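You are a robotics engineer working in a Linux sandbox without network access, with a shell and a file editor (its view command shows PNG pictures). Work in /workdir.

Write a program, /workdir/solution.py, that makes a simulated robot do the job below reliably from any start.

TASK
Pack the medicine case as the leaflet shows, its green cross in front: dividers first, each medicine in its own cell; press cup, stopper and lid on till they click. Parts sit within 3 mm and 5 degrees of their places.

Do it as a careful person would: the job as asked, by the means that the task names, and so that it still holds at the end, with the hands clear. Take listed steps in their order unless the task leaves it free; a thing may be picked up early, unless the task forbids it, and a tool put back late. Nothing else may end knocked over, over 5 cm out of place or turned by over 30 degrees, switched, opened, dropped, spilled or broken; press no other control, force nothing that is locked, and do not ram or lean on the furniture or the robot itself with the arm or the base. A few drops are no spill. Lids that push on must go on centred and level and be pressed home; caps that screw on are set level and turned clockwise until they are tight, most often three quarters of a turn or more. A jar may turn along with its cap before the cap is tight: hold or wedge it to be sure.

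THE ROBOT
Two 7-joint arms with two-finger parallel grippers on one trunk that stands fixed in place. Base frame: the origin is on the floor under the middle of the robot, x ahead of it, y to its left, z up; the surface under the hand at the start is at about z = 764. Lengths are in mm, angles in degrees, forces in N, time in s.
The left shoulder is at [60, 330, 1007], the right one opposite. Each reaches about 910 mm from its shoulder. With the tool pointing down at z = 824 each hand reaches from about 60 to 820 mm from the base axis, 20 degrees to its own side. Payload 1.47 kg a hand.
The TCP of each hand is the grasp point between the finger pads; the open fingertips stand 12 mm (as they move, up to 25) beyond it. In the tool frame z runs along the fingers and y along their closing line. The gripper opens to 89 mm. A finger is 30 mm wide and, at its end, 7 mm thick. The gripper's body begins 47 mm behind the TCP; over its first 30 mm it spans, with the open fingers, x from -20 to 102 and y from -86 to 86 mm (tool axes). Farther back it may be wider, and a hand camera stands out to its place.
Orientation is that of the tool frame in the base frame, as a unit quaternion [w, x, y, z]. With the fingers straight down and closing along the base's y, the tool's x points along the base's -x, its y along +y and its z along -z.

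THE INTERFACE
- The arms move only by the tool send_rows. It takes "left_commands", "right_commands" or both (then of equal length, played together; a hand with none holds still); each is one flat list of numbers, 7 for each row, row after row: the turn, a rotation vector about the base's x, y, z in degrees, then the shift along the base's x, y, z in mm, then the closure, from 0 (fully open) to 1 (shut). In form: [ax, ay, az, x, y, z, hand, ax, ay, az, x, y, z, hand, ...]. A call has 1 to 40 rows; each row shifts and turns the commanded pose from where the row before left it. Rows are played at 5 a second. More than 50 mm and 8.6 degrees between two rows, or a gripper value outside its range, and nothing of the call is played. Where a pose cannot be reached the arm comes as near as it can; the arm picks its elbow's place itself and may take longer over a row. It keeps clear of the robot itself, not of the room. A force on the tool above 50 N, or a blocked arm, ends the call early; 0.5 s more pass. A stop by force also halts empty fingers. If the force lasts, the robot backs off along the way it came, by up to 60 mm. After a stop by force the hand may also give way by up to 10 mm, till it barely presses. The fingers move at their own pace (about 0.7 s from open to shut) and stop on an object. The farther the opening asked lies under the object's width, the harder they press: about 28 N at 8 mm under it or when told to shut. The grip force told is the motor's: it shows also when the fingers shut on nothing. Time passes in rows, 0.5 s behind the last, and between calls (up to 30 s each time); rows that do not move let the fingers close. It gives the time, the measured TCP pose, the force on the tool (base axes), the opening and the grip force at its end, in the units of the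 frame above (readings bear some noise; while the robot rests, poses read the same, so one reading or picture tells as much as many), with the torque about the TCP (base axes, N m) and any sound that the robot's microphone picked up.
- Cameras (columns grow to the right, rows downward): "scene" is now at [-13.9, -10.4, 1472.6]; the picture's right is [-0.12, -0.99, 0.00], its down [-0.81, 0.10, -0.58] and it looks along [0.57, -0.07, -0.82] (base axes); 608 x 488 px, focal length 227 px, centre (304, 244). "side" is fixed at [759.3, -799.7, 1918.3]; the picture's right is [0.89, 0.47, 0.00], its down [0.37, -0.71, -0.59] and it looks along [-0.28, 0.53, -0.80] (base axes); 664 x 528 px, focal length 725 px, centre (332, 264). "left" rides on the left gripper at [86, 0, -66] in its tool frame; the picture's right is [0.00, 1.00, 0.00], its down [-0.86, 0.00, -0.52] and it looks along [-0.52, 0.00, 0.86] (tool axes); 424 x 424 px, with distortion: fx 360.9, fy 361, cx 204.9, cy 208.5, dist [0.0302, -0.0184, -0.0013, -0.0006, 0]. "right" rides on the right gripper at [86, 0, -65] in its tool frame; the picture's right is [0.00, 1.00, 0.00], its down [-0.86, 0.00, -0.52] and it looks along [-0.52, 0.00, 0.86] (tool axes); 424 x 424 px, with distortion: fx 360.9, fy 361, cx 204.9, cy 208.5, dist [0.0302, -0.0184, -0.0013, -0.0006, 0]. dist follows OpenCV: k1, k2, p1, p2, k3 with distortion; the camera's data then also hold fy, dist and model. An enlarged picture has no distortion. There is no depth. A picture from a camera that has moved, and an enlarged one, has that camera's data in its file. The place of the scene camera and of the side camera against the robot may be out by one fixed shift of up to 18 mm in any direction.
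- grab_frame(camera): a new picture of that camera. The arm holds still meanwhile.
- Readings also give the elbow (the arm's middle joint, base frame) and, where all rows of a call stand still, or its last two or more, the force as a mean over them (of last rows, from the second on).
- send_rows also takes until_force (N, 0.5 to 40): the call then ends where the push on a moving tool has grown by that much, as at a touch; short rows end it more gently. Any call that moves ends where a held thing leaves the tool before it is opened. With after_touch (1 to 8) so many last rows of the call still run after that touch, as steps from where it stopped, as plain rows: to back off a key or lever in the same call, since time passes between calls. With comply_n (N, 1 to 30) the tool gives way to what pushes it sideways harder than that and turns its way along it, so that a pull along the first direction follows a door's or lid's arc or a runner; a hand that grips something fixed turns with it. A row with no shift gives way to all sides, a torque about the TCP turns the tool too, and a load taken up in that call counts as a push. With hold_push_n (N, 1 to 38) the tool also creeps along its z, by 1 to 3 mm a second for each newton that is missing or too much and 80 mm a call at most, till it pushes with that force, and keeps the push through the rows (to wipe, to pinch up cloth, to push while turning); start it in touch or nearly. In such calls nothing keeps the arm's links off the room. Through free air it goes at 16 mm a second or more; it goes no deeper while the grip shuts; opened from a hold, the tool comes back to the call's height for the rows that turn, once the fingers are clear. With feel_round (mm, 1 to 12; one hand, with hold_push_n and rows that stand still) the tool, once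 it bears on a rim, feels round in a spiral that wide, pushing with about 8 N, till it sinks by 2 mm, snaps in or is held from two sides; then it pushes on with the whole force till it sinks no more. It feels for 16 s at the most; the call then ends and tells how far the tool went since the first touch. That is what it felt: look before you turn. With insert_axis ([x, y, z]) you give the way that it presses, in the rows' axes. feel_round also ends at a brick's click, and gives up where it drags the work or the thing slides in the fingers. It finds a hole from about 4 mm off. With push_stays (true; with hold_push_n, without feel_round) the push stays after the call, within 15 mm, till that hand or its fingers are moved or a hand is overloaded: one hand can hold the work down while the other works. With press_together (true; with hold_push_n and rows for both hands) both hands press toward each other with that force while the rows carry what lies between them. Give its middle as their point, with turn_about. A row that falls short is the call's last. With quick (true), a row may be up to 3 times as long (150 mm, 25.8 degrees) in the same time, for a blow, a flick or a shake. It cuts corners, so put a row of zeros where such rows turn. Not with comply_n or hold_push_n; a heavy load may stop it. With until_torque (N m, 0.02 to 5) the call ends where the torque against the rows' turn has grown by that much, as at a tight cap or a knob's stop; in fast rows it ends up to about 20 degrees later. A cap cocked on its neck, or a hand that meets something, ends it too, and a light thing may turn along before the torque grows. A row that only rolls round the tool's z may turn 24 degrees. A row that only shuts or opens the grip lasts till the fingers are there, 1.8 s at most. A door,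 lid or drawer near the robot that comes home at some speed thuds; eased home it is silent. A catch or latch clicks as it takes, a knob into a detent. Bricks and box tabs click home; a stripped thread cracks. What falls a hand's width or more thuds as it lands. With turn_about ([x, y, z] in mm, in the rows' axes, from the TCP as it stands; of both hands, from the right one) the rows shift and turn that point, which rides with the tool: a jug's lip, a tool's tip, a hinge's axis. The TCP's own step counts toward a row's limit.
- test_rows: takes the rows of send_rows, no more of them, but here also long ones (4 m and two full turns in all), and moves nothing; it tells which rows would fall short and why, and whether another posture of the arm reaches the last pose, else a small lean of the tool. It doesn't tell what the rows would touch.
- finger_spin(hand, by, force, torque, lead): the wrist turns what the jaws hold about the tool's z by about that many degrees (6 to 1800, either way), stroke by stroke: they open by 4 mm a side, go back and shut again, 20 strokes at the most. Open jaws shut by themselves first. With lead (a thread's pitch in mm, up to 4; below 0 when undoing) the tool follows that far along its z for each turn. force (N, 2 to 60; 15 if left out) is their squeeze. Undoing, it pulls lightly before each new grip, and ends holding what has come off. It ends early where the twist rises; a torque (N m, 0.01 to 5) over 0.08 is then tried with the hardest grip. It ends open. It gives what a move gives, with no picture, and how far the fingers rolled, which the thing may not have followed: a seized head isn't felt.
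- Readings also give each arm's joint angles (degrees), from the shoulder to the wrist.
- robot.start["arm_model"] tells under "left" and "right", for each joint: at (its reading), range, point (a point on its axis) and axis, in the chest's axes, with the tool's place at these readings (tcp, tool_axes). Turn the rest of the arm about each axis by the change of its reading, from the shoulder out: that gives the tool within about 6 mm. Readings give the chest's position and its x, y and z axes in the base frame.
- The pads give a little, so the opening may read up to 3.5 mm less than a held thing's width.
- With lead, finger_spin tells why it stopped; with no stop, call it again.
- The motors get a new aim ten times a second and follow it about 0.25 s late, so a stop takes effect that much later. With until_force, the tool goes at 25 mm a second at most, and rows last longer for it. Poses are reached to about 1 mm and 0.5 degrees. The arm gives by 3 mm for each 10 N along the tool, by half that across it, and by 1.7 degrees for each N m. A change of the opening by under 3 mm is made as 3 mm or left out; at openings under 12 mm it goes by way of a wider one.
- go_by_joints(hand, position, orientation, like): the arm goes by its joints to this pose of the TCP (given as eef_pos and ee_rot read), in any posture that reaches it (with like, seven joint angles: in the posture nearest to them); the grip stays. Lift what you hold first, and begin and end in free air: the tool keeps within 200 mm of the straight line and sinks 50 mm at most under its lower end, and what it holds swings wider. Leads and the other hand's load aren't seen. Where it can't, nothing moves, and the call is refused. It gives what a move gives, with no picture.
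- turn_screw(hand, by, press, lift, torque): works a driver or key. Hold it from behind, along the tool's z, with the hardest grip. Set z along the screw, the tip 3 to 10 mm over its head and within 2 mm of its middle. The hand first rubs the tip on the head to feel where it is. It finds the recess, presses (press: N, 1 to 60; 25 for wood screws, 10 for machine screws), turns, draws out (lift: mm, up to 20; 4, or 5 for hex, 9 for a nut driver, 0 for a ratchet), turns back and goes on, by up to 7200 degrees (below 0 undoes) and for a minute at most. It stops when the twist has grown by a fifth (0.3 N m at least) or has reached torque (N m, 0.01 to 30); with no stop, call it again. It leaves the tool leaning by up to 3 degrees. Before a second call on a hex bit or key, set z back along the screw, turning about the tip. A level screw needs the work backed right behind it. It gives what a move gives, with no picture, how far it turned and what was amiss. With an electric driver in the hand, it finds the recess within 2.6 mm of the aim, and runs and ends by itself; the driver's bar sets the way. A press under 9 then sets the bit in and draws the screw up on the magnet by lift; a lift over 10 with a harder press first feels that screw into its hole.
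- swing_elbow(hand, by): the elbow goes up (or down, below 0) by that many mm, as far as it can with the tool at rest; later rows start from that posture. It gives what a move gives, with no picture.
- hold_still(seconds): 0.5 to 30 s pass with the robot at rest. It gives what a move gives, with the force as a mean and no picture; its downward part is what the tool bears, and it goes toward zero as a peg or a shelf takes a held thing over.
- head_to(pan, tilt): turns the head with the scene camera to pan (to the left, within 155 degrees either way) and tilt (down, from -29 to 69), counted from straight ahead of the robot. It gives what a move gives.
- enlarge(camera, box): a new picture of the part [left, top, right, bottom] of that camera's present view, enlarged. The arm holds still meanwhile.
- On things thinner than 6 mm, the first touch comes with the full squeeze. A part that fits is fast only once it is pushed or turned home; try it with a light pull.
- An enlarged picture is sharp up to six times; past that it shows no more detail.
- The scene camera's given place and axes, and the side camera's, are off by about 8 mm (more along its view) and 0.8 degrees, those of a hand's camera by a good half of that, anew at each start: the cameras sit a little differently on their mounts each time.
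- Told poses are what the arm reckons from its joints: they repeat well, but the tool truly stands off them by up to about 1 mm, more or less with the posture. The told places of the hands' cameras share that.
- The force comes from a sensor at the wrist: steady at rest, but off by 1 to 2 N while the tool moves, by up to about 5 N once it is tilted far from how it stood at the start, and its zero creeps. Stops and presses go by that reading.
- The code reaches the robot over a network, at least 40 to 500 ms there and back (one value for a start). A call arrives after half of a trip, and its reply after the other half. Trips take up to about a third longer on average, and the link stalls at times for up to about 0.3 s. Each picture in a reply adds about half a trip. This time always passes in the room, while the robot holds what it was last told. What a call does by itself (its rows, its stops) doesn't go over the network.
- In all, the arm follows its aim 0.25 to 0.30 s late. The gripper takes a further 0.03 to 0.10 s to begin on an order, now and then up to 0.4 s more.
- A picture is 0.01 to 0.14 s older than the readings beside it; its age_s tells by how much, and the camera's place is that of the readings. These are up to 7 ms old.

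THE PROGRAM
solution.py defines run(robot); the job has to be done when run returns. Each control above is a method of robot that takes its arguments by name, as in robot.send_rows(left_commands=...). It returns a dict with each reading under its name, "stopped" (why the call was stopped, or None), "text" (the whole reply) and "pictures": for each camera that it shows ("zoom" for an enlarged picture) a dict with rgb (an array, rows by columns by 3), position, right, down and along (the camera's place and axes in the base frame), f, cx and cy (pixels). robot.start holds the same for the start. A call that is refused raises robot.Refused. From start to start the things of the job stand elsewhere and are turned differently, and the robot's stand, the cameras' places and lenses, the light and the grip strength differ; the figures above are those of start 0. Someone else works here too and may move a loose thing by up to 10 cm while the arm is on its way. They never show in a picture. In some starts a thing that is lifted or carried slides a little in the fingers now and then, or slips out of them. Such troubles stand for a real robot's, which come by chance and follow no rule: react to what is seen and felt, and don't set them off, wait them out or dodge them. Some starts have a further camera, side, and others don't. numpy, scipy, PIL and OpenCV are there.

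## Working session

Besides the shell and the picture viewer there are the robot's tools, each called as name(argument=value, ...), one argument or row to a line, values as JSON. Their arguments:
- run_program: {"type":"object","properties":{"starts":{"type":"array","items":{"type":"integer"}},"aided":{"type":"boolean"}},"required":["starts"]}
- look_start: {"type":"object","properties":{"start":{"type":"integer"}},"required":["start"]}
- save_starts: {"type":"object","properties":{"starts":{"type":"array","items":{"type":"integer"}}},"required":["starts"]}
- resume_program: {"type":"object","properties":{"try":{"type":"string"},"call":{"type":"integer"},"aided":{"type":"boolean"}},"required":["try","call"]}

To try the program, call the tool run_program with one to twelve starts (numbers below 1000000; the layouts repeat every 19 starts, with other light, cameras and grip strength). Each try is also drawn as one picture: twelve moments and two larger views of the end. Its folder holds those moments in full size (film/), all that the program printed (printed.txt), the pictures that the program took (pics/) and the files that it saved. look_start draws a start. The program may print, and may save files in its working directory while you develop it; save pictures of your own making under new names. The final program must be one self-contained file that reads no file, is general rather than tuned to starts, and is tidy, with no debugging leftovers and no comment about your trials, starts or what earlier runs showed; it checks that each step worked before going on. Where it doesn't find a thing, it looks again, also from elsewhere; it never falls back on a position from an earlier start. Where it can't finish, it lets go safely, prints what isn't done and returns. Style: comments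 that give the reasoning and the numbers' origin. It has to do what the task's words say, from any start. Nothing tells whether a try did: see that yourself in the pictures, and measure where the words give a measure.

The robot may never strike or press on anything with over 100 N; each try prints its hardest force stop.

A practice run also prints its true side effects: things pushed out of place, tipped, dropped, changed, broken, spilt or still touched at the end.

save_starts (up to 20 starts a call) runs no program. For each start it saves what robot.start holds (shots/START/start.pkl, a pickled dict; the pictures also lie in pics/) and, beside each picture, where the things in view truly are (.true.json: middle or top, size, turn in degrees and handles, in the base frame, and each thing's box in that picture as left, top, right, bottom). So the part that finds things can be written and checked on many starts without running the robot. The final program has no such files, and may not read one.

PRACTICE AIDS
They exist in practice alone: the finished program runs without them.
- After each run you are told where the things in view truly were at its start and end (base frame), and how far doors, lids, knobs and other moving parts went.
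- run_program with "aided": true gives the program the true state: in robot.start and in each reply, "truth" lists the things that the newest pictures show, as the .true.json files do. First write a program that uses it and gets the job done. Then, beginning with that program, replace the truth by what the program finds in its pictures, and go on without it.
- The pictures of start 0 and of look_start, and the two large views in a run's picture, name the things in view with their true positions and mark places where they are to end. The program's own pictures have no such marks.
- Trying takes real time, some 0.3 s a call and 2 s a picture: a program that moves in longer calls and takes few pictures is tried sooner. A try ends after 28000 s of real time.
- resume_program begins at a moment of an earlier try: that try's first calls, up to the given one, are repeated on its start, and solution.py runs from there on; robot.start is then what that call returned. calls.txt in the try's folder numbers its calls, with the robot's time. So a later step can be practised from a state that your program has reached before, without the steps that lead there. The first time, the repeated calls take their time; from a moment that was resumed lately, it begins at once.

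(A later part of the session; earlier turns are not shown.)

run_program(
  starts=[113,114,115,116,117,118,119,120,121,122],
  aided=true,
)

```text
start 113: the program ran to its end; ended at 1054 s after 562 calls; force stops 0; side effects: none; picture: runs/021_start113/film.png
truly, at the start (base frame, mm): long divider middle [685.0, 200.0, 789.0], turned -90.0 degrees; short divider middle [520.0, 120.0, 789.0], turned -90.0 degrees; short divider middle [565.0, 120.0, 789.0], turned -90.0 degrees; short divider middle [610.0, 120.0, 789.0], turned -90.0 degrees; cough syrup bottle middle [644.0, -500.0, 809.0], turned -52.0 degrees; gauze roll middle [514.0, -230.0, 803.0], turned -124.0 degrees; tablet tube middle [635.0, -395.0, 801.0], turned -90.0 degrees; plaster carton middle [607.0, -316.0, 804.0], turned 70.0 degrees; eye drop bottle middle [517.0, -393.0, 805.0], turned -155.0 degrees; saline carton middle [575.0, -262.0, 804.0], turned 83.0 degrees; lotion bottle middle [557.0, -494.0, 810.0], turned -143.0 degrees; balm jar middle [515.0, -324.0, 802.0], turned -54.0 degrees; dosing cup middle [783.0, -294.0, 782.0], turned 19.0 degrees; tube stopper middle [768.0, -435.0, 782.0], turned 115.0 degrees; case lid middle [735.0, -90.0, 814.0], turned -90.0 degrees; medicine case middle [580.0, -90.0, 792.0], turned -90.0 degrees
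truly, at the end (base frame, mm): long divider middle [685.0, 200.0, 789.0], turned -90.0 degrees; short divider middle [582.0, -89.0, 793.0], turned 0.0 degrees; short divider middle [582.0, -39.0, 793.0], turned 180.0 degrees; short divider middle [581.0, -141.0, 793.0], turned 180.0 degrees; cough syrup bottle middle [609.0, -13.0, 813.0], turned -37.0 degrees; gauze roll middle [514.0, -230.0, 803.0], turned -124.0 degrees; tablet tube middle [610.0, -114.0, 805.0], turned -75.0 degrees; plaster carton middle [607.0, -316.0, 804.0], turned 70.0 degrees; eye drop bottle middle [517.0, -393.0, 805.0], turned -155.0 degrees; saline carton middle [575.0, -262.0, 804.0], turned 83.0 degrees; lotion bottle middle [557.0, -494.0, 810.0], turned -143.0 degrees; balm jar middle [515.0, -324.0, 802.0], turned -54.0 degrees; dosing cup middle [609.0, -13.0, 843.0], turned 15.0 degrees; tube stopper middle [610.0, -114.0, 836.0], turned -143.0 degrees; case lid middle [735.0, -90.0, 814.0], turned -90.0 degrees
truly, parts that move: right tool box catch turns from 0 (shut) to 100 (open) degrees: 0 at the start, 0 to 0 on the way, 0 at the end
short divider 2: dropped on purpose
stopper: dropped on purpose
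cup: dropped on purpose
Traceback (most recent call last):
  File "solution.py", line 2404, in _new_pack
    try: _pack(self)
         ~~~~~^^^^^^
  File "solution.py", line 2328, in pack
    self.advance(part)
    ~~~~~~~~~~~~^^^^^^
  File "solution.py", line 2421, in _new_advance
    if all(p.packed for p in self.parts if p.name in _ORDER): raise RuntimeError('test over')
                                                              ^^^^^^^^^^^^^^^^^^^^^^^^^^^^^^^
RuntimeError: test over

Stopped: test over
Not done: long divider, plasters, gauze, balm, lotion, saline, eye drops, lid
wall 2461 s, cpu 287 s, 562 calls, 147 pictures

start 114: the program ran to its end; ended at 1171 s after 643 calls; force stops 0; side effects: none; picture: runs/021_start114/film.png
truly, at the start (base frame, mm): long divider middle [535.0, 300.0, 789.0], turned -90.0 degrees; short divider middle [370.0, 220.0, 789.0], turned -90.0 degrees; short divider middle [415.0, 220.0, 789.0], turned -90.0 degrees; short divider middle [460.0, 220.0, 789.0], turned -90.0 degrees; cough syrup bottle middle [435.0, -334.0, 809.0], turned 59.0 degrees; gauze roll middle [329.0, -218.0, 803.0], turned 16.0 degrees; tablet tube middle [271.0, -287.0, 782.0], turned -90.0 degrees; plaster carton middle [398.0, -154.0, 804.0], turned -71.0 degrees; eye drop bottle middle [339.0, -108.0, 805.0], turned -80.0 degrees; saline carton middle [503.0, -386.0, 804.0], turned -167.0 degrees; lotion bottle middle [363.0, -474.0, 784.0], turned 180.0 degrees; balm jar middle [429.0, -223.0, 802.0], turned -107.0 degrees; dosing cup middle [736.0, -257.0, 774.0], turned 136.0 degrees; tube stopper middle [552.0, -282.0, 782.0], turned 141.0 degrees; case lid middle [585.0, 10.0, 814.0], turned -90.0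 degrees; medicine case middle [430.0, 10.0, 792.0], turned -90.0 degrees
truly, at the end (base frame, mm): long divider middle [535.0, 300.0, 789.0], turned -90.0 degrees; short divider middle [429.0, 11.0, 793.0], turned 180.0 degrees; short divider middle [429.0, 62.0, 793.0], turned 180.0 degrees; short divider middle [430.0, -40.0, 793.0], turned -180.0 degrees; cough syrup bottle middle [457.0, 88.0, 813.0], turned 65.0 degrees; gauze roll middle [329.0, -218.0, 803.0], turned 16.0 degrees; tablet tube middle [457.0, -14.0, 805.0], turned -163.0 degrees; plaster carton middle [398.0, -154.0, 804.0], turned -71.0 degrees; eye drop bottle middle [339.0, -108.0, 805.0], turned -80.0 degrees; saline carton middle [503.0, -386.0, 804.0], turned -167.0 degrees; lotion bottle middle [363.0, -474.0, 784.0], turned 180.0 degrees; balm jar middle [429.0, -223.0, 802.0], turned -107.0 degrees; dosing cup middle [457.0, 88.0, 843.0], turned 175.0 degrees; tube stopper middle [457.0, -14.0, 836.0], turned 68.0 degrees; case lid middle [585.0, 10.0, 814.0], turned -90.0 degrees
truly, parts that move: right tool box catch turns from 0 (shut) to 100 (open) degrees: 0 at the start, 0 to 0 on the way, 0 at the end
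short divider 2: dropped on purpose
short divider 2: there is no way to take the short divider 2
stopper: dropped on purpose
cup: dropped on purpose
Traceback (most recent call last):
  File "solution.py", line 2404, in _new_pack
    try: _pack(self)
         ~~~~~^^^^^^
  File "solution.py", line 2328, in pack
    self.advance(part)
    ~~~~~~~~~~~~^^^^^^
  File "solution.py", line 2421, in _new_advance
    if all(p.packed for p in self.parts if p.name in _ORDER): raise RuntimeError('test over')
                                                              ^^^^^^^^^^^^^^^^^^^^^^^^^^^^^^^
RuntimeError: test over

Stopped: test over
Not done: long divider, plasters, gauze, balm, lotion, saline, eye drops, lid
wall 2596 s, cpu 342 s, 643 calls, 174 pictures

start 115: the program ran to its end; ended at 1018 s after 560 calls; force stops 0; side effects: none; picture: runs/021_start115/film.png
truly, at the start (base frame, mm): long divider middle [585.0, 200.0, 789.0], turned -90.0 degrees; short divider middle [420.0, 120.0, 789.0], turned -90.0 degrees; short divider middle [465.0, 120.0, 789.0], turned -90.0 degrees; short divider middle [510.0, 120.0, 789.0], turned -90.0 degrees; cough syrup bottle middle [501.0, -508.0, 809.0], turned 83.0 degrees; gauze roll middle [376.0, -309.0, 803.0], turned 67.0 degrees; tablet tube middle [374.0, -184.0, 801.0], turned 54.0 degrees; plaster carton middle [380.0, -505.0, 804.0], turned -43.0 degrees; eye drop bottle middle [654.0, -492.0, 805.0], turned 142.0 degrees; saline carton middle [356.0, -385.0, 801.0], turned 63.0 degrees; lotion bottle middle [531.0, -431.0, 810.0], turned 2.0 degrees; balm jar middle [538.0, -245.0, 802.0], turned 8.0 degrees; dosing cup middle [601.0, -294.0, 782.0], turned 26.0 degrees; tube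 stopper middle [708.0, -242.0, 779.0], turned -36.0 degrees; case lid middle [635.0, -90.0, 814.0], turned -90.0 degrees; medicine case middle [480.0, -90.0, 792.0], turned -90.0 degrees
truly, at the end (base frame, mm): long divider middle [585.0, 200.0, 789.0], turned -90.0 degrees; short divider middle [480.0, -39.0, 793.0], turned 180.0 degrees; short divider middle [480.0, -89.0, 793.0], turned 180.0 degrees; short divider middle [480.0, -140.0, 793.0], turned -180.0 degrees; cough syrup bottle middle [508.0, -13.0, 813.0], turned 113.0 degrees; gauze roll middle [376.0, -309.0, 803.0], turned 67.0 degrees; tablet tube middle [508.0, -115.0, 805.0], turned 54.0 degrees; plaster carton middle [380.0, -505.0, 804.0], turned -43.0 degrees; eye drop bottle middle [654.0, -492.0, 805.0], turned 142.0 degrees; saline carton middle [356.0, -385.0, 801.0], turned 63.0 degrees; lotion bottle middle [531.0, -431.0, 810.0], turned 2.0 degrees; balm jar middle [538.0, -245.0, 802.0], turned 8.0 degrees; dosing cup middle [508.0, -13.0, 843.0], turned 14.0 degrees; tube stopper middle [508.0, -115.0, 836.0], turned -56.0 degrees; case lid middle [655.0, -73.0, 814.0], turned -94.0 degrees
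truly, parts that move: right tool box catch turns from 0 (shut) to 100 (open) degrees: 0 at the start, 0 to 0 on the way, 0 at the end
short divider 2: dropped on purpose
stopper: dropped on purpose
cup: dropped on purpose
Traceback (most recent call last):
  File "solution.py", line 2404, in _new_pack
    try: _pack(self)
         ~~~~~^^^^^^
  File "solution.py", line 2328, in pack
    self.advance(part)
    ~~~~~~~~~~~~^^^^^^
  File "solution.py", line 2421, in _new_advance
    if all(p.packed for p in self.parts if p.name in _ORDER): raise RuntimeError('test over')
                                                              ^^^^^^^^^^^^^^^^^^^^^^^^^^^^^^^
RuntimeError: test over

Stopped: test over
Not done: long divider, plasters, gauze, balm, lotion, saline, eye drops, lid
wall 2306 s, cpu 252 s, 560 calls, 149 pictures

start 116: the program ran to its end; ended at 1199 s after 635 calls; force stops 0; side effects: none; picture: runs/021_start116/film.png
truly, at the start (base frame, mm): long divider middle [685.0, 200.0, 789.0], turned -90.0 degrees; short divider middle [520.0, 120.0, 789.0], turned -90.0 degrees; short divider middle [565.0, 120.0, 789.0], turned -90.0 degrees; short divider middle [610.0, 120.0, 789.0], turned -90.0 degrees; cough syrup bottle middle [646.0, -509.0, 809.0], turned -142.0 degrees; gauze roll middle [582.0, -305.0, 803.0], turned 138.0 degrees; tablet tube middle [481.0, -407.0, 801.0], turned -137.0 degrees; plaster carton middle [664.0, -333.0, 804.0], turned 134.0 degrees; eye drop bottle middle [475.0, -225.0, 805.0], turned 71.0 degrees; saline carton middle [613.0, -395.0, 804.0], turned -109.0 degrees; lotion bottle middle [645.0, -259.0, 810.0], turned 7.0 degrees; balm jar middle [513.0, -319.0, 802.0], turned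 -135.0 degrees; dosing cup middle [786.0, -337.0, 782.0], turned -23.0 degrees; tube stopper middle [795.0, -260.0, 782.0], turned -25.0 degrees; case lid middle [735.0, -90.0, 814.0], turned -90.0 degrees; medicine case middle [580.0, -90.0, 792.0], turned -90.0 degrees
truly, at the end (base frame, mm): long divider middle [686.0, 202.0, 789.0], turned -90.0 degrees; short divider middle [581.0, -88.0, 793.0], turned 0.0 degrees; short divider middle [581.0, -37.0, 793.0], turned -180.0 degrees; short divider middle [580.0, -138.0, 793.0], turned -180.0 degrees; cough syrup bottle middle [608.0, -11.0, 813.0], turned 12.0 degrees; gauze roll middle [582.0, -303.0, 803.0], turned 138.0 degrees; tablet tube middle [609.0, -113.0, 805.0], turned -133.0 degrees; plaster carton middle [664.0, -331.0, 804.0], turned 134.0 degrees; eye drop bottle middle [475.0, -223.0, 805.0], turned 71.0 degrees; saline carton middle [613.0, -393.0, 804.0], turned -109.0 degrees; lotion bottle middle [645.0, -257.0, 810.0], turned 7.0 degrees; balm jar middle [513.0, -317.0, 802.0], turned -135.0 degrees; dosing cup middle [608.0, -11.0, 843.0], turned -44.0 degrees; tube stopper middle [609.0, -113.0, 836.0], turned -26.0 degrees; case lid middle [736.0, -88.0, 814.0], turned -90.0 degrees
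short divider 2: dropped on purpose
short divider 2: there is no way to take the short divider 2
short divider 2: there is no way to take the short divider 2
short divider 2: there is no way to take the short divider 2
short divider 2: there is no way to take the short divider 2
stopper: dropped on purpose
cup: dropped on purpose
Traceback (most recent call last):
  File "solution.py", line 2404, in _new_pack
    try: _pack(self)
         ~~~~~^^^^^^
  File "solution.py", line 2328, in pack
    self.advance(part)
    ~~~~~~~~~~~~^^^^^^
  File "solution.py", line 2421, in _new_advance
    if all(p.packed for p in self.parts if p.name in _ORDER): raise RuntimeError('test over')
                                                              ^^^^^^^^^^^^^^^^^^^^^^^^^^^^^^^
RuntimeError: test over

Stopped: test over
Not done: long divider, plasters, gauze, balm, lotion, saline, eye drops, lid
wall 2583 s, cpu 267 s, 635 calls, 163 pictures

start 117: the program ran to its end; ended at 1495 s after 763 calls; force stops 0; side effects: none; picture: runs/021_start117/film.png
truly, at the start (base frame, mm): long divider middle [685.0, 400.0, 789.0], turned -90.0 degrees; short divider middle [520.0, 320.0, 789.0], turned -90.0 degrees; short divider middle [565.0, 320.0, 789.0], turned -90.0 degrees; short divider middle [610.0, 320.0, 789.0], turned -90.0 degrees; cough syrup bottle middle [655.0, -183.0, 809.0], turned 166.0 degrees; gauze roll middle [479.0, -193.0, 803.0], turned -82.0 degrees; tablet tube middle [486.0, -22.0, 801.0], turned 127.0 degrees; plaster carton middle [500.0, -270.0, 804.0], turned 123.0 degrees; eye drop bottle middle [718.0, -295.0, 805.0], turned -169.0 degrees; saline carton middle [608.0, -278.0, 804.0], turned 42.0 degrees; lotion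 bottle middle [562.0, -146.0, 810.0], turned -16.0 degrees; balm jar middle [568.0, -61.0, 802.0], turned 0.0 degrees; dosing cup middle [796.0, -168.0, 782.0], turned 17.0 degrees; tube stopper middle [692.0, -92.0, 782.0], turned 166.0 degrees; case lid middle [735.0, 110.0, 814.0], turned -90.0 degrees; yellow t-shirt middle [562.0, -700.0, 786.0], its own corners (two of the hem, then the upper outer ends) [[511.0, -723.0, 767.0], [566.0, -694.0, 766.0], [594.0, -762.0, 765.0], [518.0, -585.0, 765.0]], the middle of its top edge [607.0, -665.0, 766.0], 22% lying open
truly, at the end (base frame, mm): long divider middle [685.0, 400.0, 789.0], turned -90.0 degrees; short divider middle [581.0, 161.0, 793.0], turned 1.0 degrees; short divider middle [581.0, 110.0, 793.0], turned -180.0 degrees; short divider middle [581.0, 60.0, 793.0], turned -180.0 degrees; cough syrup bottle middle [607.0, 187.0, 813.0], turned -151.0 degrees; gauze roll middle [479.0, -193.0, 803.0], turned -82.0 degrees; tablet tube middle [609.0, 86.0, 805.0], turned 98.0 degrees; plaster carton middle [500.0, -270.0, 804.0], turned 123.0 degrees; eye drop bottle middle [718.0, -295.0, 805.0], turned -169.0 degrees; saline carton middle [608.0, -278.0, 804.0], turned 42.0 degrees; lotion bottle middle [562.0, -146.0, 810.0], turned -16.0 degrees; balm jar middle [568.0, -61.0, 802.0], turned 0.0 degrees; dosing cup middle [607.0, 187.0, 843.0], turned -62.0 degrees; tube stopper middle [609.0, 86.0, 836.0], turned 93.0 degrees; case lid middle [735.0, 110.0, 814.0], turned -90.0 degrees; yellow t-shirt middle [562.0, -700.0, 786.0], its own corners (two of the hem, then the upper outer ends) [[511.0, -723.0, 767.0], [566.0, -694.0, 766.0], [594.0, -762.0, 765.0], [518.0, -585.0, 765.0]], the middle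 of its top edge [607.0, -665.0, 766.0], 22% lying open
truly, parts that move: right tool box catch turns from 0 (shut) to 100 (open) degrees: 0 at the start, 0 to 0 on the way, 0 at the end
short divider 2: dropped on purpose
short divider 2: the left arm stopped: stopped in row 4 (left hand): the held thing left the tool; the commanded pose is now the measured one
short divider 2: the left arm stopped: stopped in row 1 (left hand): the held thing left the tool; the commanded pose is now the measured one
short divider 2: the left arm stopped: stopped in row 4 (left hand): the held thing left the tool; the commanded pose is now the measured one
short divider 2: there is no way to take the short divider 2
short divider 2: there is no way to take the short divider 2
stopper: dropped on purpose
cup: dropped on purpose
Traceback (most recent call last):
  File "solution.py", line 2404, in _new_pack
    try: _pack(self)
         ~~~~~^^^^^^
  File "solution.py", line 2328, in pack
    self.advance(part)
    ~~~~~~~~~~~~^^^^^^
  File "solution.py", line 2421, in _new_advance
    if all(p.packed for p in self.parts if p.name in _ORDER): raise RuntimeError('test over')
                                                              ^^^^^^^^^^^^^^^^^^^^^^^^^^^^^^^
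RuntimeError: test over

Stopped: test over
Not done: long divider, plasters, gauze, balm, lotion, saline, eye drops, lid
wall 3017 s, cpu 396 s, 763 calls, 201 pictures

start 118: the program ran to its end; ended at 1505 s after 591 calls; force stops 0; side effects: none; picture: runs/021_start118/film.png
truly, at the start (base frame, mm): long divider middle [635.0, 350.0, 789.0], turned -90.0 degrees; short divider middle [470.0, 270.0, 789.0], turned -90.0 degrees; short divider middle [515.0, 270.0, 789.0], turned -90.0 degrees; short divider middle [560.0, 270.0, 789.0], turned -90.0 degrees; cough syrup bottle middle [484.0, -88.0, 809.0], turned 46.0 degrees; gauze roll middle [614.0, -178.0, 803.0], turned -145.0 degrees; tablet tube middle [428.0, -283.0, 801.0], turned 115.0 degrees; plaster carton middle [438.0, -171.0, 804.0], turned -92.0 degrees; eye drop bottle middle [495.0, -245.0, 805.0], turned -90.0 degrees; saline carton middle [559.0, -113.0, 804.0], turned -4.0 degrees; lotion bottle middle [557.0, -264.0, 810.0], turned -65.0 degrees; balm jar middle [495.0, -175.0, 802.0], turned -90.0 degrees; dosing cup middle [686.0, -217.0, 782.0], turned 52.0 degrees; tube stopper middle [688.0, -286.0, 782.0], turned -91.0 degrees; case lid middle [685.0, 60.0, 814.0], turned -90.0 degrees; medicine case middle [530.0, 60.0, 792.0], turned -90.0 degrees
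truly, at the end (base frame, mm): long divider middle [483.0, 439.0, 789.0], turned 1.0 degrees; short divider middle [470.0, 270.0, 789.0], turned -90.0 degrees; short divider middle [530.0, 60.0, 793.0], turned 0.0 degrees; short divider middle [530.0, 9.0, 793.0], turned -180.0 degrees; cough syrup bottle middle [557.0, 136.0, 813.0], turned 53.0 degrees; gauze roll middle [614.0, -178.0, 803.0], turned -145.0 degrees; tablet tube middle [558.0, 34.0, 805.0], turned 126.0 degrees; plaster carton middle [438.0, -171.0, 804.0], turned -92.0 degrees; eye drop bottle middle [495.0, -245.0, 805.0], turned -90.0 degrees; saline carton middle [559.0, -113.0, 804.0], turned -4.0 degrees; lotion bottle middle [557.0, -264.0, 810.0], turned -65.0 degrees; balm jar middle [495.0, -175.0, 802.0], turned -90.0 degrees; dosing cup middle [607.0, 107.0, 782.0], turned 75.0 degrees; tube stopper middle [558.0, 34.0, 836.0], turned 135.0 degrees; case lid middle [696.0, 62.0, 814.0], turned -88.0 degrees; medicine board middle [585.0, 60.0, 774.0], turned -90.0 degrees
truly, parts that move: right tool box catch turns from 0 (shut) to 100 (open) degrees: 0 at the start, 0 to 0 on the way, 0 at the end
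short divider 2: dropped on purpose
short divider 2: the short divider 2 met something on its way down
short divider 2: the short divider 2 is not where it was
short divider 2: the short divider 2 does not go in
stopper: dropped on purpose
cup: dropped on purpose
~~~~~^^^^^^
  File "solution.py", line 1632, in measure
    views = self.look_round(points, distance, sides, self.things(part), cost)
  File "solution.py", line 1612, in look_round
    views.append(self.picture(arm, zoom))
                 ~~~~~~~~~~~~^^^^^^^^^^^
  File "solution.py", line 1351, in picture
    reply = self.link.call("enlarge", camera=arm.name, box=[edge, edge, 424 - edge, 424 - edge])
  File "solution.py", line 577, in call
    reply = getattr(self.robot, control)(**arguments)
  File "solution.py", line 2367, in f
    if s.log and s.now > _LIMIT[0]: raise RuntimeError('time limit')
                                    ^^^^^^^^^^^^^^^^^^^^^^^^^^^^^^^^
RuntimeError: time limit

Stopped: time limit
       ~~~^^^^^^^^^^^^^^^^^^^^^^^^^^^^^^^^^^^^^^^^^^^^^^^^^^^^^^^^^^^^^^^^^^^^^^
  File "solution.py", line 1323, in <genexpr>
    if not any(self.follow(arm, keys, obstacles) for keys in self.routes(arm, goal)):
               ~~~~~~~~~~~^^^^^^^^^^^^^^^^^^^^^^
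  File "solution.py", line 1296, in follow
    if not arm.go_by_joints(*way[hop[-1]]):
           ~~~~~~~~~~~~~~~~^^^^^^^^^^^^^^^
  File "solution.py", line 750, in go_by_joints
    reply = self.link.call("go_by_joints", hand=self.name, position=told[:3, 3].tolist(),
                           orientation=[w, x, y, z], like=joints.tolist())
  File "solution.py", line 577, in call
    reply = getattr(self.robot, control)(**arguments)
  File "solution.py", line 2367, in f
    if s.log and s.now > _LIMIT[0]: raise RuntimeError('time limit')
                                    ^^^^^^^^^^^^^^^^^^^^^^^^^^^^^^^^
RuntimeError: time limit

wall 3237 s, cpu 442 s, 591 calls, 159 pictures

start 119: the program ran to its end; ended at 855 s after 440 calls; force stops 0; side effects: none; picture: runs/021_start119/film.png
truly, at the start (base frame, mm): long divider middle [535.0, 200.0, 789.0], turned -90.0 degrees; short divider middle [370.0, 120.0, 789.0], turned -90.0 degrees; short divider middle [415.0, 120.0, 789.0], turned -90.0 degrees; short divider middle [460.0, 120.0, 789.0], turned -90.0 degrees; cough syrup bottle middle [448.0, -507.0, 809.0], turned 171.0 degrees; gauze roll middle [333.0, -382.0, 803.0], turned 43.0 degrees; tablet tube middle [485.0, -395.0, 801.0], turned -90.0 degrees; plaster carton middle [308.0, -213.0, 802.0], turned -117.0 degrees; eye drop bottle middle [357.0, -443.0, 805.0], turned -69.0 degrees; saline carton middle [424.0, -254.0, 804.0], turned -176.0 degrees; lotion bottle middle [348.0, -575.0, 784.0], turned 3.0 degrees; balm jar middle [334.0, -276.0, 802.0], turned -113.0 degrees; dosing cup middle [552.0, -348.0, 782.0], turned 1.0 degrees; tube stopper middle [657.0, -383.0, 780.0], turned -80.0 degrees; case lid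 middle [585.0, -90.0, 814.0], turned -90.0 degrees; medicine case middle [430.0, -90.0, 792.0], turned -90.0 degrees
truly, at the end (base frame, mm): long divider middle [535.0, 200.0, 789.0], turned -90.0 degrees; short divider middle [431.0, -39.0, 793.0], turned 180.0 degrees; short divider middle [431.0, -89.0, 793.0], turned 179.0 degrees; short divider middle [430.0, -140.0, 793.0], turned 180.0 degrees; cough syrup bottle middle [459.0, -13.0, 813.0], turned -159.0 degrees; gauze roll middle [333.0, -382.0, 803.0], turned 43.0 degrees; tablet tube middle [457.0, -115.0, 805.0], turned -81.0 degrees; plaster carton middle [308.0, -213.0, 802.0], turned -117.0 degrees; eye drop bottle middle [357.0, -443.0, 805.0], turned -69.0 degrees; saline carton middle [424.0, -254.0, 804.0], turned -176.0 degrees; lotion bottle middle [348.0, -575.0, 784.0], turned 3.0 degrees; balm jar middle [334.0, -276.0, 802.0], turned -113.0 degrees; dosing cup middle [459.0, -13.0, 843.0], turned -17.0 degrees; tube stopper middle [457.0, -115.0, 836.0], turned -80.0 degrees; case lid middle [585.0, -90.0, 814.0], turned -90.0 degrees
truly, parts that move: right tool box catch turns from 0 (shut) to 100 (open) degrees: 0 at the start, 0 to 0 on the way, 0 at the end
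short divider 2: dropped on purpose
stopper: dropped on purpose
cup: dropped on purpose
Traceback (most recent call last):
  File "solution.py", line 2404, in _new_pack
    try: _pack(self)
         ~~~~~^^^^^^
  File "solution.py", line 2328, in pack
    self.advance(part)
    ~~~~~~~~~~~~^^^^^^
  File "solution.py", line 2421, in _new_advance
    if all(p.packed for p in self.parts if p.name in _ORDER): raise RuntimeError('test over')
                                                              ^^^^^^^^^^^^^^^^^^^^^^^^^^^^^^^
RuntimeError: test over

Stopped: test over
Not done: long divider, plasters, gauze, balm, lotion, saline, eye drops, lid
wall 1940 s, cpu 201 s, 440 calls, 124 pictures

start 120: the program ran to its end; ended at 849 s after 483 calls; force stops 0; side effects: none; picture: runs/021_start120/film.png
truly, at the start (base frame, mm): long divider middle [685.0, 350.0, 789.0], turned -90.0 degrees; short divider middle [520.0, 270.0, 789.0], turned -90.0 degrees; short divider middle [565.0, 270.0, 789.0], turned -90.0 degrees; short divider middle [610.0, 270.0, 789.0], turned -90.0 degrees; cough syrup bottle middle [574.0, -159.0, 809.0], turned 105.0 degrees; gauze roll middle [488.0, -289.0, 803.0], turned -172.0 degrees; tablet tube middle [605.0, -251.0, 801.0], turned 80.0 degrees; plaster carton middle [668.0, -115.0, 804.0], turned -113.0 degrees; eye drop bottle middle [481.0, -204.0, 805.0], turned 59.0 degrees; saline carton middle [458.0, -54.0, 802.0], turned 140.0 degrees; lotion bottle middle [549.0, -418.0, 784.0], turned -178.0 degrees; balm jar middle [649.0, -181.0, 802.0], turned 147.0 degrees; dosing cup middle [761.0, -204.0, 782.0], turned -8.0 degrees; tube stopper middle [772.0, -100.0, 782.0], turned -165.0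 degrees; case lid middle [735.0, 60.0, 814.0], turned -90.0 degrees; yellow t-shirt middle [562.0, -750.0, 786.0], its own corners (two of the hem, then the upper outer ends) [[511.0, -773.0, 767.0], [566.0, -744.0, 766.0], [594.0, -812.0, 765.0], [518.0, -635.0, 765.0]], the middle of its top edge [607.0, -715.0, 766.0], 22% lying open
truly, at the end (base frame, mm): long divider middle [685.0, 350.0, 789.0], turned -90.0 degrees; short divider middle [580.0, 110.0, 793.0], turned -180.0 degrees; short divider middle [581.0, 59.0, 793.0], turned 0.0 degrees; short divider middle [580.0, 9.0, 793.0], turned -179.0 degrees; cough syrup bottle middle [608.0, 137.0, 813.0], turned 125.0 degrees; gauze roll middle [488.0, -289.0, 803.0], turned -172.0 degrees; tablet tube middle [609.0, 34.0, 805.0], turned 89.0 degrees; plaster carton middle [668.0, -115.0, 804.0], turned -113.0 degrees; eye drop bottle middle [481.0, -204.0, 805.0], turned 59.0 degrees; saline carton middle [458.0, -54.0, 802.0], turned 141.0 degrees; lotion bottle middle [549.0, -418.0, 784.0], turned -178.0 degrees; balm jar middle [649.0, -181.0, 802.0], turned 147.0 degrees; dosing cup middle [758.0, -214.0, 782.0], turned -7.0 degrees; tube stopper middle [609.0, 34.0, 836.0], turned -153.0 degrees; case lid middle [763.0, 74.0, 814.0], turned -93.0 degrees
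truly, parts that move: right tool box catch turns from 0 (shut) to 100 (open) degrees: 0 at the start, 0 to 0 on the way, 0 at the end
short divider 2: dropped on purpose
stopper: dropped on purpose
Traceback (most recent call last):
  File "solution.py", line 2404, in _new_pack
    try: _pack(self)
         ~~~~~^^^^^^
  File "solution.py", line 2328, in pack
    self.advance(part)
    ~~~~~~~~~~~~^^^^^^
  File "solution.py", line 2422, in _new_advance
    return _advance(self, part)
  File "solution.py", line 2292, in advance
    self.put(plan.arm, plan.goal, for_good)
    ~~~~~~~~^^^^^^^^^^^^^^^^^^^^^^^^^^^^^^^
  File "solution.py", line 2438, in _new_put
    T = shifted(put.tool, apply(self.case, [*spot, 3]) - put.at[:3, 3])
                ^^^^^^^^
AttributeError: 'NoneType' object has no attribute 'tool'

Stopped: 'NoneType' object has no attribute 'tool'
Not done: cup, long divider, plasters, gauze, balm, lotion, saline, eye drops, lid
wall 2040 s, cpu 231 s, 483 calls, 123 pictures

start 121: the program ran to its end; ended at 1021 s after 526 calls; force stops 0; side effects: none; picture: runs/021_start121/film.png
truly, at the start (base frame, mm): long divider middle [585.0, 350.0, 789.0], turned -90.0 degrees; short divider middle [420.0, 270.0, 789.0], turned -90.0 degrees; short divider middle [465.0, 270.0, 789.0], turned -90.0 degrees; short divider middle [510.0, 270.0, 789.0], turned -90.0 degrees; cough syrup bottle middle [558.0, -319.0, 809.0], turned 67.0 degrees; gauze roll middle [386.0, -36.0, 803.0], turned -79.0 degrees; tablet tube middle [469.0, -357.0, 801.0], turned -143.0 degrees; plaster carton middle [388.0, -261.0, 804.0], turned -110.0 degrees; eye drop bottle middle [515.0, -125.0, 805.0], turned -169.0 degrees; saline carton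 middle [545.0, -240.0, 804.0], turned -168.0 degrees; lotion bottle middle [381.0, -114.0, 810.0], turned 30.0 degrees; balm jar middle [458.0, -279.0, 802.0], turned 82.0 degrees; dosing cup middle [706.0, -204.0, 780.0], turned -58.0 degrees; tube stopper middle [697.0, -115.0, 782.0], turned 45.0 degrees; case lid middle [635.0, 60.0, 814.0], turned -90.0 degrees; medicine case middle [480.0, 60.0, 792.0], turned -90.0 degrees
truly, at the end (base frame, mm): long divider middle [587.0, 350.0, 789.0], turned -90.0 degrees; short divider middle [481.0, 61.0, 793.0], turned 0.0 degrees; short divider middle [481.0, 111.0, 793.0], turned -180.0 degrees; short divider middle [481.0, 10.0, 793.0], turned -180.0 degrees; cough syrup bottle middle [510.0, 137.0, 813.0], turned 75.0 degrees; gauze roll middle [387.0, -36.0, 803.0], turned -79.0 degrees; tablet tube middle [509.0, 35.0, 805.0], turned -140.0 degrees; plaster carton middle [388.0, -261.0, 804.0], turned -110.0 degrees; eye drop bottle middle [516.0, -125.0, 805.0], turned -169.0 degrees; saline carton middle [545.0, -240.0, 804.0], turned -168.0 degrees; lotion bottle middle [382.0, -114.0, 810.0], turned 30.0 degrees; balm jar middle [458.0, -279.0, 802.0], turned 82.0 degrees; dosing cup middle [510.0, 137.0, 843.0], turned -136.0 degrees; tube stopper middle [509.0, 35.0, 836.0], turned -29.0 degrees; case lid middle [636.0, 60.0, 814.0], turned -90.0 degrees; yellow t-shirt middle [462.0, -750.0, 786.0], its own corners (two of the hem, then the upper outer ends) [[411.0, -773.0, 767.0], [466.0, -744.0, 766.0], [494.0, -812.0, 765.0], [418.0, -635.0, 765.0]], the middle of its top edge [507.0, -715.0, 766.0], 22% lying open
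truly, parts that move: right tool box catch turns from 0 (shut) to 100 (open) degrees: 0 at the start, 0 to 0 on the way, 0 at the end
short divider 2: dropped on purpose
short divider 2: the left arm stopped: stopped in row 4 (left hand): the held thing left the tool; the commanded pose is now the measured one
stopper: dropped on purpose
cup: dropped on purpose
Traceback (most recent call last):
  File "solution.py", line 2404, in _new_pack
    try: _pack(self)
         ~~~~~^^^^^^
  File "solution.py", line 2328, in pack
    self.advance(part)
    ~~~~~~~~~~~~^^^^^^
  File "solution.py", line 2421, in _new_advance
    if all(p.packed for p in self.parts if p.name in _ORDER): raise RuntimeError('test over')
                                                              ^^^^^^^^^^^^^^^^^^^^^^^^^^^^^^^
RuntimeError: test over

Stopped: test over
Not done: long divider, plasters, gauze, balm, lotion, saline, eye drops, lid
wall 2305 s, cpu 241 s, 526 calls, 142 pictures

start 122: the program ran to its end; ended at 905 s after 512 calls; force stops 0; side effects: none; picture: runs/021_start122/film.png
truly, at the start (base frame, mm): long divider middle [535.0, 250.0, 789.0], turned -90.0 degrees; short divider middle [370.0, 170.0, 789.0], turned -90.0 degrees; short divider middle [415.0, 170.0, 789.0], turned -90.0 degrees; short divider middle [460.0, 170.0, 789.0], turned -90.0 degrees; cough syrup bottle middle [323.0, -242.0, 809.0], turned -80.0 degrees; gauze roll middle [355.0, -180.0, 803.0], turned -100.0 degrees; tablet tube middle [616.0, -445.0, 801.0], turned 58.0 degrees; plaster carton middle [423.0, -185.0, 804.0], turned -124.0 degrees; eye drop bottle middle [339.0, -305.0, 805.0], turned -25.0 degrees; saline carton middle [460.0, -298.0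, 804.0], turned -44.0 degrees; lotion bottle middle [355.0, -452.0, 810.0], turned -99.0 degrees; balm jar middle [511.0, -421.0, 802.0], turned 56.0 degrees; dosing cup middle [686.0, -326.0, 774.0], turned -107.0 degrees; tube stopper middle [642.0, -226.0, 782.0], turned 171.0 degrees; case lid middle [585.0, -40.0, 814.0], turned -90.0 degrees; medicine case middle [430.0, -40.0, 792.0], turned -90.0 degrees
truly, at the end (base frame, mm): long divider middle [536.0, 250.0, 789.0], turned -90.0 degrees; short divider middle [431.0, -39.0, 793.0], turned 0.0 degrees; short divider middle [432.0, 12.0, 793.0], turned 180.0 degrees; short divider middle [431.0, -90.0, 793.0], turned 180.0 degrees; cough syrup bottle middle [459.0, 38.0, 813.0], turned -75.0 degrees; gauze roll middle [355.0, -180.0, 803.0], turned -100.0 degrees; tablet tube middle [459.0, -64.0, 805.0], turned 62.0 degrees; plaster carton middle [423.0, -185.0, 804.0], turned -124.0 degrees; eye drop bottle middle [339.0, -305.0, 805.0], turned -25.0 degrees; saline carton middle [460.0, -298.0, 804.0], turned -44.0 degrees; lotion bottle middle [355.0, -452.0, 810.0], turned -99.0 degrees; balm jar middle [511.0, -421.0, 802.0], turned 56.0 degrees; dosing cup middle [459.0, 38.0, 843.0], turned -175.0 degrees; tube stopper middle [459.0, -64.0, 836.0], turned 76.0 degrees; case lid middle [585.0, -40.0, 814.0], turned -90.0 degrees
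truly, parts that move: right tool box catch turns from 0 (shut) to 100 (open) degrees: 0 at the start, 0 to 0 on the way, 0 at the end
short divider 2: dropped on purpose
stopper: dropped on purpose
cup: dropped on purpose
Traceback (most recent call last):
  File "solution.py", line 2404, in _new_pack
    try: _pack(self)
         ~~~~~^^^^^^
  File "solution.py", line 2328, in pack
    self.advance(part)
    ~~~~~~~~~~~~^^^^^^
  File "solution.py", line 2421, in _new_advance
    if all(p.packed for p in self.parts if p.name in _ORDER): raise RuntimeError('test over')
                                                              ^^^^^^^^^^^^^^^^^^^^^^^^^^^^^^^
RuntimeError: test over

Stopped: test over
Not done: long divider, plasters, gauze, balm, lotion, saline, eye drops, lid
wall 2048 s, cpu 205 s, 512 calls, 132 pictures
```

```bash
cd /workdir && for s in 113 114 115 116 117 119 120 121 122; do echo "== $s"; grep -E "DRAG|CHAOS|>> [a-z]| plan " runs/021_start$s/log.txt | cut -c1-110 | awk '{printf "%s | ", $0} END {print ""}' | sed 's/short divider/sd/g; s/>> sd 2: //g; s/dropped on purpose//g' | cut -c1-2000; done
```

```text
== 113
c76 t147 plan sd 2 left 1.0 3 True False 0 | c88 t171 CHAOS sd 2 15 [-18.1 142.5 109.4] |  | c123 t242 plan sd 1 left 2.2 3 True False 0 | c158 t304 plan sd 3 left 0.9 3 True False 0 | c187 t351 DRAG from sd 2 [  5.7 140.2   0.2] 90.2 | c196 t379 DRAG by sd 2 True [58.  15.5  0. ] | c217 t418 DRAG from sd 2 [ 57.7 153.4   0. ] 89.5 | c224 t443 DRAG by sd 2 True [60.  0.  0.] | c245 t487 DRAG from sd 2 [ 86.2 144.9   0.1] 90.6 | c250 t512 DRAG by sd 2 True [29.   7.8  0. ] | c271 t551 plan sd 2 left 6.6 34 True True 0 | c326 t642 plan tablet tube right 0.1 36 True False 0 | c363 t699 plan stopper right 2.5 36 True False 10 | c375 t720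 CHAOS stopper 50 [ -14.8 -123.5  136.7] | >> stopper:  | c403 t762 DRAG from stopper [  -9.8 -128.    10.6] 0.0 | c412 t809 DRAG by stopper True [29.  -7.8  0. ] | c427 t833 plan stopper right 1.7 36 True False 0 | c467 t895 plan syrup right 0.0 23.2 True False 0 | c499 t946 plan cup right 2.7 29.6 True False 10 | c510 t968 CHAOS cup 15 [ 72.6 -50.6 101.5] | >> cup:  | c531 t1004 plan cup right 3.1 29.6 True False 0 | >> wall 2461 s, cpu 287 s, 562 calls, 147 pictures | 
== 114
c72 t135 plan sd 2 left 2.7 3 True False 0 | c84 t156 CHAOS sd 2 15 [ -9.3 142.  109.6] |  | c110 t205 plan sd 1 left 1.3 3 True False 0 | c144 t260 plan sd 3 left 1.5 3 True False 0 | c172 t302 DRAG from sd 2 [ 17.8 132.2   0.9] 90.1 | c180 t329 DRAG by sd 2 True [-90.   0.   0.] | c200 t363 DRAG from sd 2 [ 11.2 143.6   1.3] 90.0 | c205 t387 DRAG by sd 2 True [-90.   0.   0.] | c222 t423 DRAG from sd 2 [ 11.4 143.1   0.7] 89.3 | c230 t449 DRAG by sd 2 True [58.  15.5  0. ] | c251 t489 DRAG from sd 2 [ 67.1 157.9   1.1] 90.7 | c259 t512 DRAG by sd 2 True [-29.   -7.8   0. ] | c279 t548 DRAG from sd 2 [ 40.4 150.3   1.3] 89.7 | c279 t548 DRAG by sd 2 False [0. 0. 0.] | there is no way to take the sd 2 | c291 t572 DRAG from sd 2 [ 40.6 150.1   1.3] 90.0 | c299 t599 DRAG by sd 2 True [90.  0.  0.] | c318 t633 plan sd 2 left 10.0 34 True True 0 | c376 t730 plan tablet tube right 7.5 36 False False 10 | c401 t784 plan tablet tube right 13.0 36 False False 31 | c432 t841 plan tablet tube right 2.0 36 True False 0 | c465 t893 plan stopper right 1.4 36 True False 0 | c477 t915 CHAOS stopper 30 [  0.7 124.6 117.1] | >> stopper:  | c503 t952 plan stopper left 3.2 36 True False 0 | c542 t1010 plan syrup right 0.1 23.2 True False 0 | c580 t1064 plan cup right 2.3 29.6 True False 10 | c594 t1088 CHAOS cup 15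 [ 72.1 -58.4 101.5] | >> cup:  | c611 t1120 plan cup right 4.2 29.5 True False 0 | >> wall 2596 s, cpu 342 s, 643 calls, 174 pictures | 
== 115
c75 t143 plan sd 2 left 1.0 3 True False 0 | c89 t167 CHAOS sd 2 10 [ 27.5 139.6 104.9] |  | c114 t219 plan sd 1 left 0.8 3 True False 0 | c148 t276 plan sd 3 left 1.1 3 True False 0 | c176 t319 DRAG from sd 2 [  4.3 129.    6.9] 78.4 | c185 t344 DRAG by sd 2 True [29.   7.8  0. ] | c206 t385 DRAG from sd 2 [ 13.5 130.6   2.8] 90.1 | c213 t408 DRAG by sd 2 True [26. 15.  0.] | c234 t450 DRAG from sd 2 [ 34.1 142.9   3.2] 89.3 | c242 t478 DRAG by sd 2 True [90.  0.  0.] | c263 t515 DRAG from sd 2 [121.8 142.8   2.9] 89.6 | c271 t536 DRAG by sd 2 True [-30.   0.   0.] | c296 t580 plan sd 2 left 4.5 34 True True 1 | c338 t653 plan tablet tube right 1.2 36 True False 0 | c370 t703 plan stopper right 5.1 36 True False 1 | c384 t728 CHAOS stopper 35 [ 66.   59.9 122.4] | >> stopper:  | c401 t758 plan stopper right 2.9 36 True False 0 | c437 t812 plan syrup right 0.0 23.2 True False 0 | c468 t863 plan cup right 1.3 29.6 True False 0 | c481 t888 CHAOS cup 0 [-76.2  38.8  87. ] | >> cup:  | c501 t923 plan cup right 3.1 29.6 True False 0 | >> wall 2306 s, cpu 252 s, 560 calls, 149 pictures | 
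== 116
c85 t169 plan sd 2 left 1.0 3 True False 0 | c96 t192 CHAOS sd 2 0 [-42.4 140.2  94.3] |  | c131 t262 plan sd 1 left 2.0 3 True False 0 | c166 t331 plan sd 3 left 0.7 3 True False 0 | c207 t393 DRAG from sd 2 [-14.2 139.3   0.2] 89.5 | c207 t393 DRAG by sd 2 False [0. 0. 0.] | there is no way to take the sd 2 | c213 t408 DRAG from sd 2 [-14.3 139.2   0. ] 88.7 | c213 t408 DRAG by sd 2 False [0. 0. 0.] | there is no way to take the sd 2 | c219 t422 DRAG from sd 2 [-14.6 139.4   0.5] 89.3 | c219 t422 DRAG by sd 2 False [0. 0. 0.] | there is no way to take the sd 2 | c225 t436 DRAG from sd 2 [-14.  139.2   0.2] 89.8 | c225 t436 DRAG by sd 2 False [0. 0. 0.] | there is no way to take the sd 2 | c231 t450 DRAG from sd 2 [-14.7 139.4   1.1] 89.4 | c240 t480 DRAG by sd 2 True [-86.9  23.3   0. ] | c260 t523 plan sd 2 left 5.6 34 True True 1 | c308 t615 plan tablet tube right 0.2 36 True False 0 | c341 t673 plan stopper right 3.4 36 True False 10 | c355 t700 CHAOS stopper 0 [-79.8  59.8  87. ] | >> stopper:  | c379 t737 plan stopper right 2.4 36 True False 0 | c432 t828 plan syrup right 5.1 40 False False 15 | c460 t888 plan syrup right 9.6 40 False False 30 | c490 t950 plan syrup right 0.0 23.2 True False 0 | c525 t1010 plan cup right 2.8 29.6 True False 10 | c538 t1037 CHAOS cup 35 [-16.  123.7 121.6] | >> cup:  | c580 t1100 plan cup left 3.3 29.5 True False 10 | >> wall 2583 s, cpu 267 s, 635 calls, 163 pictures | 
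== 117
c77 t150 plan sd 2 left 0.6 3 True False 0 | c90 t174 CHAOS sd 2 0 [ 38.  129.2  94.4] |  | c127 t244 plan sd 1 left 0.7 3 True False 0 | the left arm stopped: stopped in row 4 (left hand): the held thing left the tool; the comm | c162 t315 plan sd 1 left 0.7 3 True False 0 | c200 t385 plan sd 3 left 0.6 3 True False 0 | the left arm stopped: stopped in row 1 (left hand): the held thing left the tool; the comm | c228 t457 plan sd 3 left 0.8 3 True False 0 | the left arm stopped: stopped in row 4 (left hand): the held thing left the tool; the comm | c256 t530 plan sd 3 left 1.1 3 True False 0 | c286 t586 DRAG from sd 2 [ 10.3 122.4   6.8] 72.8 | c286 t586 DRAG by sd 2 False [0. 0. 0.] | there is no way to take the sd 2 | c300 t620 DRAG from sd 2 [ 10.4 122.4   7.1] 73.7 | c305 t639 DRAG by sd 2 True [26. 15.  0.] | c334 t688 DRAG from sd 2 [ 10.9 122.4   7. ] 73.7 | c339 t707 DRAG by sd 2 True [26. 15.  0.] | c368 t756 DRAG from sd 2 [ 11.6 123.    6.6] 73.1 | c368 t756 DRAG by sd 2 False [0. 0. 0.] | there is no way to take the sd 2 | c385 t790 DRAG from sd 2 [ 11.7 122.9   7.1] 73.1 | c390 t810 DRAG by sd 2 True [26. 15.  0.] | c416 t857 DRAG from sd 2 [ 12.5 123.7   7.2] 73.4 | c421 t876 DRAG by sd 2 True [21.2 21.2  0. ] | c442 t915 DRAG from sd 2 [ 12.7 124.5   7.2] 72.7 | c447 t934 DRAG by sd 2 True [26. 15.  0.] | c466 t972 DRAG from sd 2 [ 26.1 131.5   1.9] 89.7 | c471 t991 DRAG by sd 2 True [26. 15.  0.] | c494 t1028 plan sd 2 left 6.9 34 True True 0 | c539 t1104 plan tablet tube right 2.0 36 True False 10 | c569 t1151 plan stopper right 2.2 36 True False 10 | c580 t1172 CHAOS stopper 45 [ -15.1 -125.   131.7] | >> stopper:  | c602 t1209 plan stopper right 4.6 36 True False 10 | c638 t1272 plan syrup right 2.5 23.2 True False 20 | c675 t1333 plan cup right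 4.8 29.6 True False 20 | c687 t1354 CHAOS cup 30 [  -2.  -127.8  115.5] | >> cup:  | c709 t1391 plan cup left 6.4 29.6 True False 0 | >> wall 3017 s, cpu 396 s, 763 calls, 201 pictures | 
== 119
c76 t159 plan sd 2 left 0.6 3 True False 0 | c90 t184 CHAOS sd 2 35 [ -7.4 147.2 129.9] |  | c115 t242 plan sd 1 left 1.1 3 True False 0 | c150 t306 plan sd 3 left 0.6 3 True False 0 | c177 t352 DRAG from sd 2 [-30.7 137.1   2.6] 90.0 | c185 t377 DRAG by sd 2 True [-30.   0.   0.] | c203 t416 plan sd 2 left 5.7 34 True True 1 | c246 t501 plan tablet tube right 0.1 36 True False 0 | c276 t553 plan stopper right 3.8 36 True False 14 | c292 t583 CHAOS stopper 20 [ 69.1  19.9 105.6] | >> stopper:  | c309 t617 plan stopper right 3.2 36 True False 0 | c348 t683 plan syrup right 0.0 23.2 True False 0 | c377 t737 plan cup right 1.3 29.6 True False 0 | c389 t763 CHAOS cup 0 [-75.9  26.7  87.1] | >> cup:  | c408 t798 plan cup right 3.1 29.6 True False 0 | >> wall 1940 s, cpu 201 s, 440 calls, 124 pictures | 
== 120
c77 t142 plan sd 2 left 0.8 3 True False 0 | c90 t165 CHAOS sd 2 20 [ 46.1 150.8 114. ] |  | c119 t233 plan sd 1 left 0.8 3 True False 0 | c169 t306 plan sd 3 left 1.0 3 True False 0 | c200 t352 DRAG from sd 2 [ 21.9 146.5   1.2] 89.3 | c209 t381 DRAG by sd 2 True [120.   0.   0.] | c230 t420 DRAG from sd 2 [130.7 146.    1. ] 90.1 | c238 t440 DRAG by sd 2 True [-30.   0.   0.] | c261 t487 plan sd 2 left 6.8 34 True True 1 | c323 t590 plan tablet tube right 0.7 36 True False 0 | c361 t652 plan stopper right 4.0 36 True False 10 | c372 t674 CHAOS stopper 15 [ 72.1 -47.5 101.6] | >> stopper:  | c401 t718 plan stopper left 3.0 36 True False 0 | c437 t773 plan syrup right 1.7 23.2 True False 10 | c467 t821 plan cup right 3.5 29.6 True False 10 | >> wall 2040 s, cpu 231 s, 483 calls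, 123 pictures | 
== 121
c73 t156 plan sd 2 left 1.4 3 True False 0 | c85 t181 CHAOS sd 2 0 [-61.8 142.7  95. ] |  | c109 t245 plan sd 1 left 0.8 3 True False 0 | the left arm stopped: stopped in row 4 (left hand): the held thing left the tool; the comm | c140 t313 plan sd 1 left 0.8 3 True False 0 | c186 t394 plan sd 3 left 0.9 3 True False 0 | c214 t440 DRAG from sd 2 [-32.  146.2   2.3] 89.9 | c219 t463 DRAG by sd 2 True [-60.   0.   0.] | c238 t507 plan sd 2 left 7.3 34 True True 0 | c282 t592 plan tablet tube right 0.0 36 True False 0 | c315 t646 plan stopper right 2.0 36 True False 10 | c328 t672 CHAOS stopper 35 [ -9.2 123.6 121.4] | >> stopper:  | c359 t720 plan stopper left 3.0 36 True False 0 | c400 t793 plan syrup right 0.2 23.2 True False 0 | c428 t846 plan cup right 3.1 29.6 True False 1 | c441 t874 CHAOS cup 40 [-14.7 123.1 124.5] | >> cup:  | c470 t920 plan cup left 2.9 29.5 True False 0 | >> wall 2305 s, cpu 241 s, 526 calls, 142 pictures | 
== 122
c74 t146 plan sd 2 left 1.7 3 True False 0 | c86 t169 CHAOS sd 2 0 [-61.3 142.3  94.8] |  | c112 t222 plan sd 1 left 1.1 3 True False 0 | c145 t282 plan sd 3 left 1.1 3 True False 0 | c173 t326 DRAG from sd 2 [-34.  145.4   2.6] 89.4 | c181 t352 DRAG by sd 2 True [-60.   0.   0.] | c198 t388 plan sd 2 left 7.0 34 True True 1 | c244 t467 plan tablet tube right 0.0 36 True False 0 | c279 t522 plan stopper right 1.4 36 True False 0 | c292 t547 CHAOS stopper 30 [-12.9 123.6 116.4] | >> stopper:  | c316 t586 plan stopper left 3.4 36 True False 0 | c378 t687 plan syrup right 1.9 23.2 True False 10 | c406 t736 plan cup right 1.3 29.6 True False 0 | c420 t761 CHAOS cup 35 [-19.4 123.8 122.2] | >> cup:  | c449 t800 plan cup left 4.9 29.5 True False 0 | >> wall 2048 s, cpu 205 s, 512 calls, 132 pictures | 
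```

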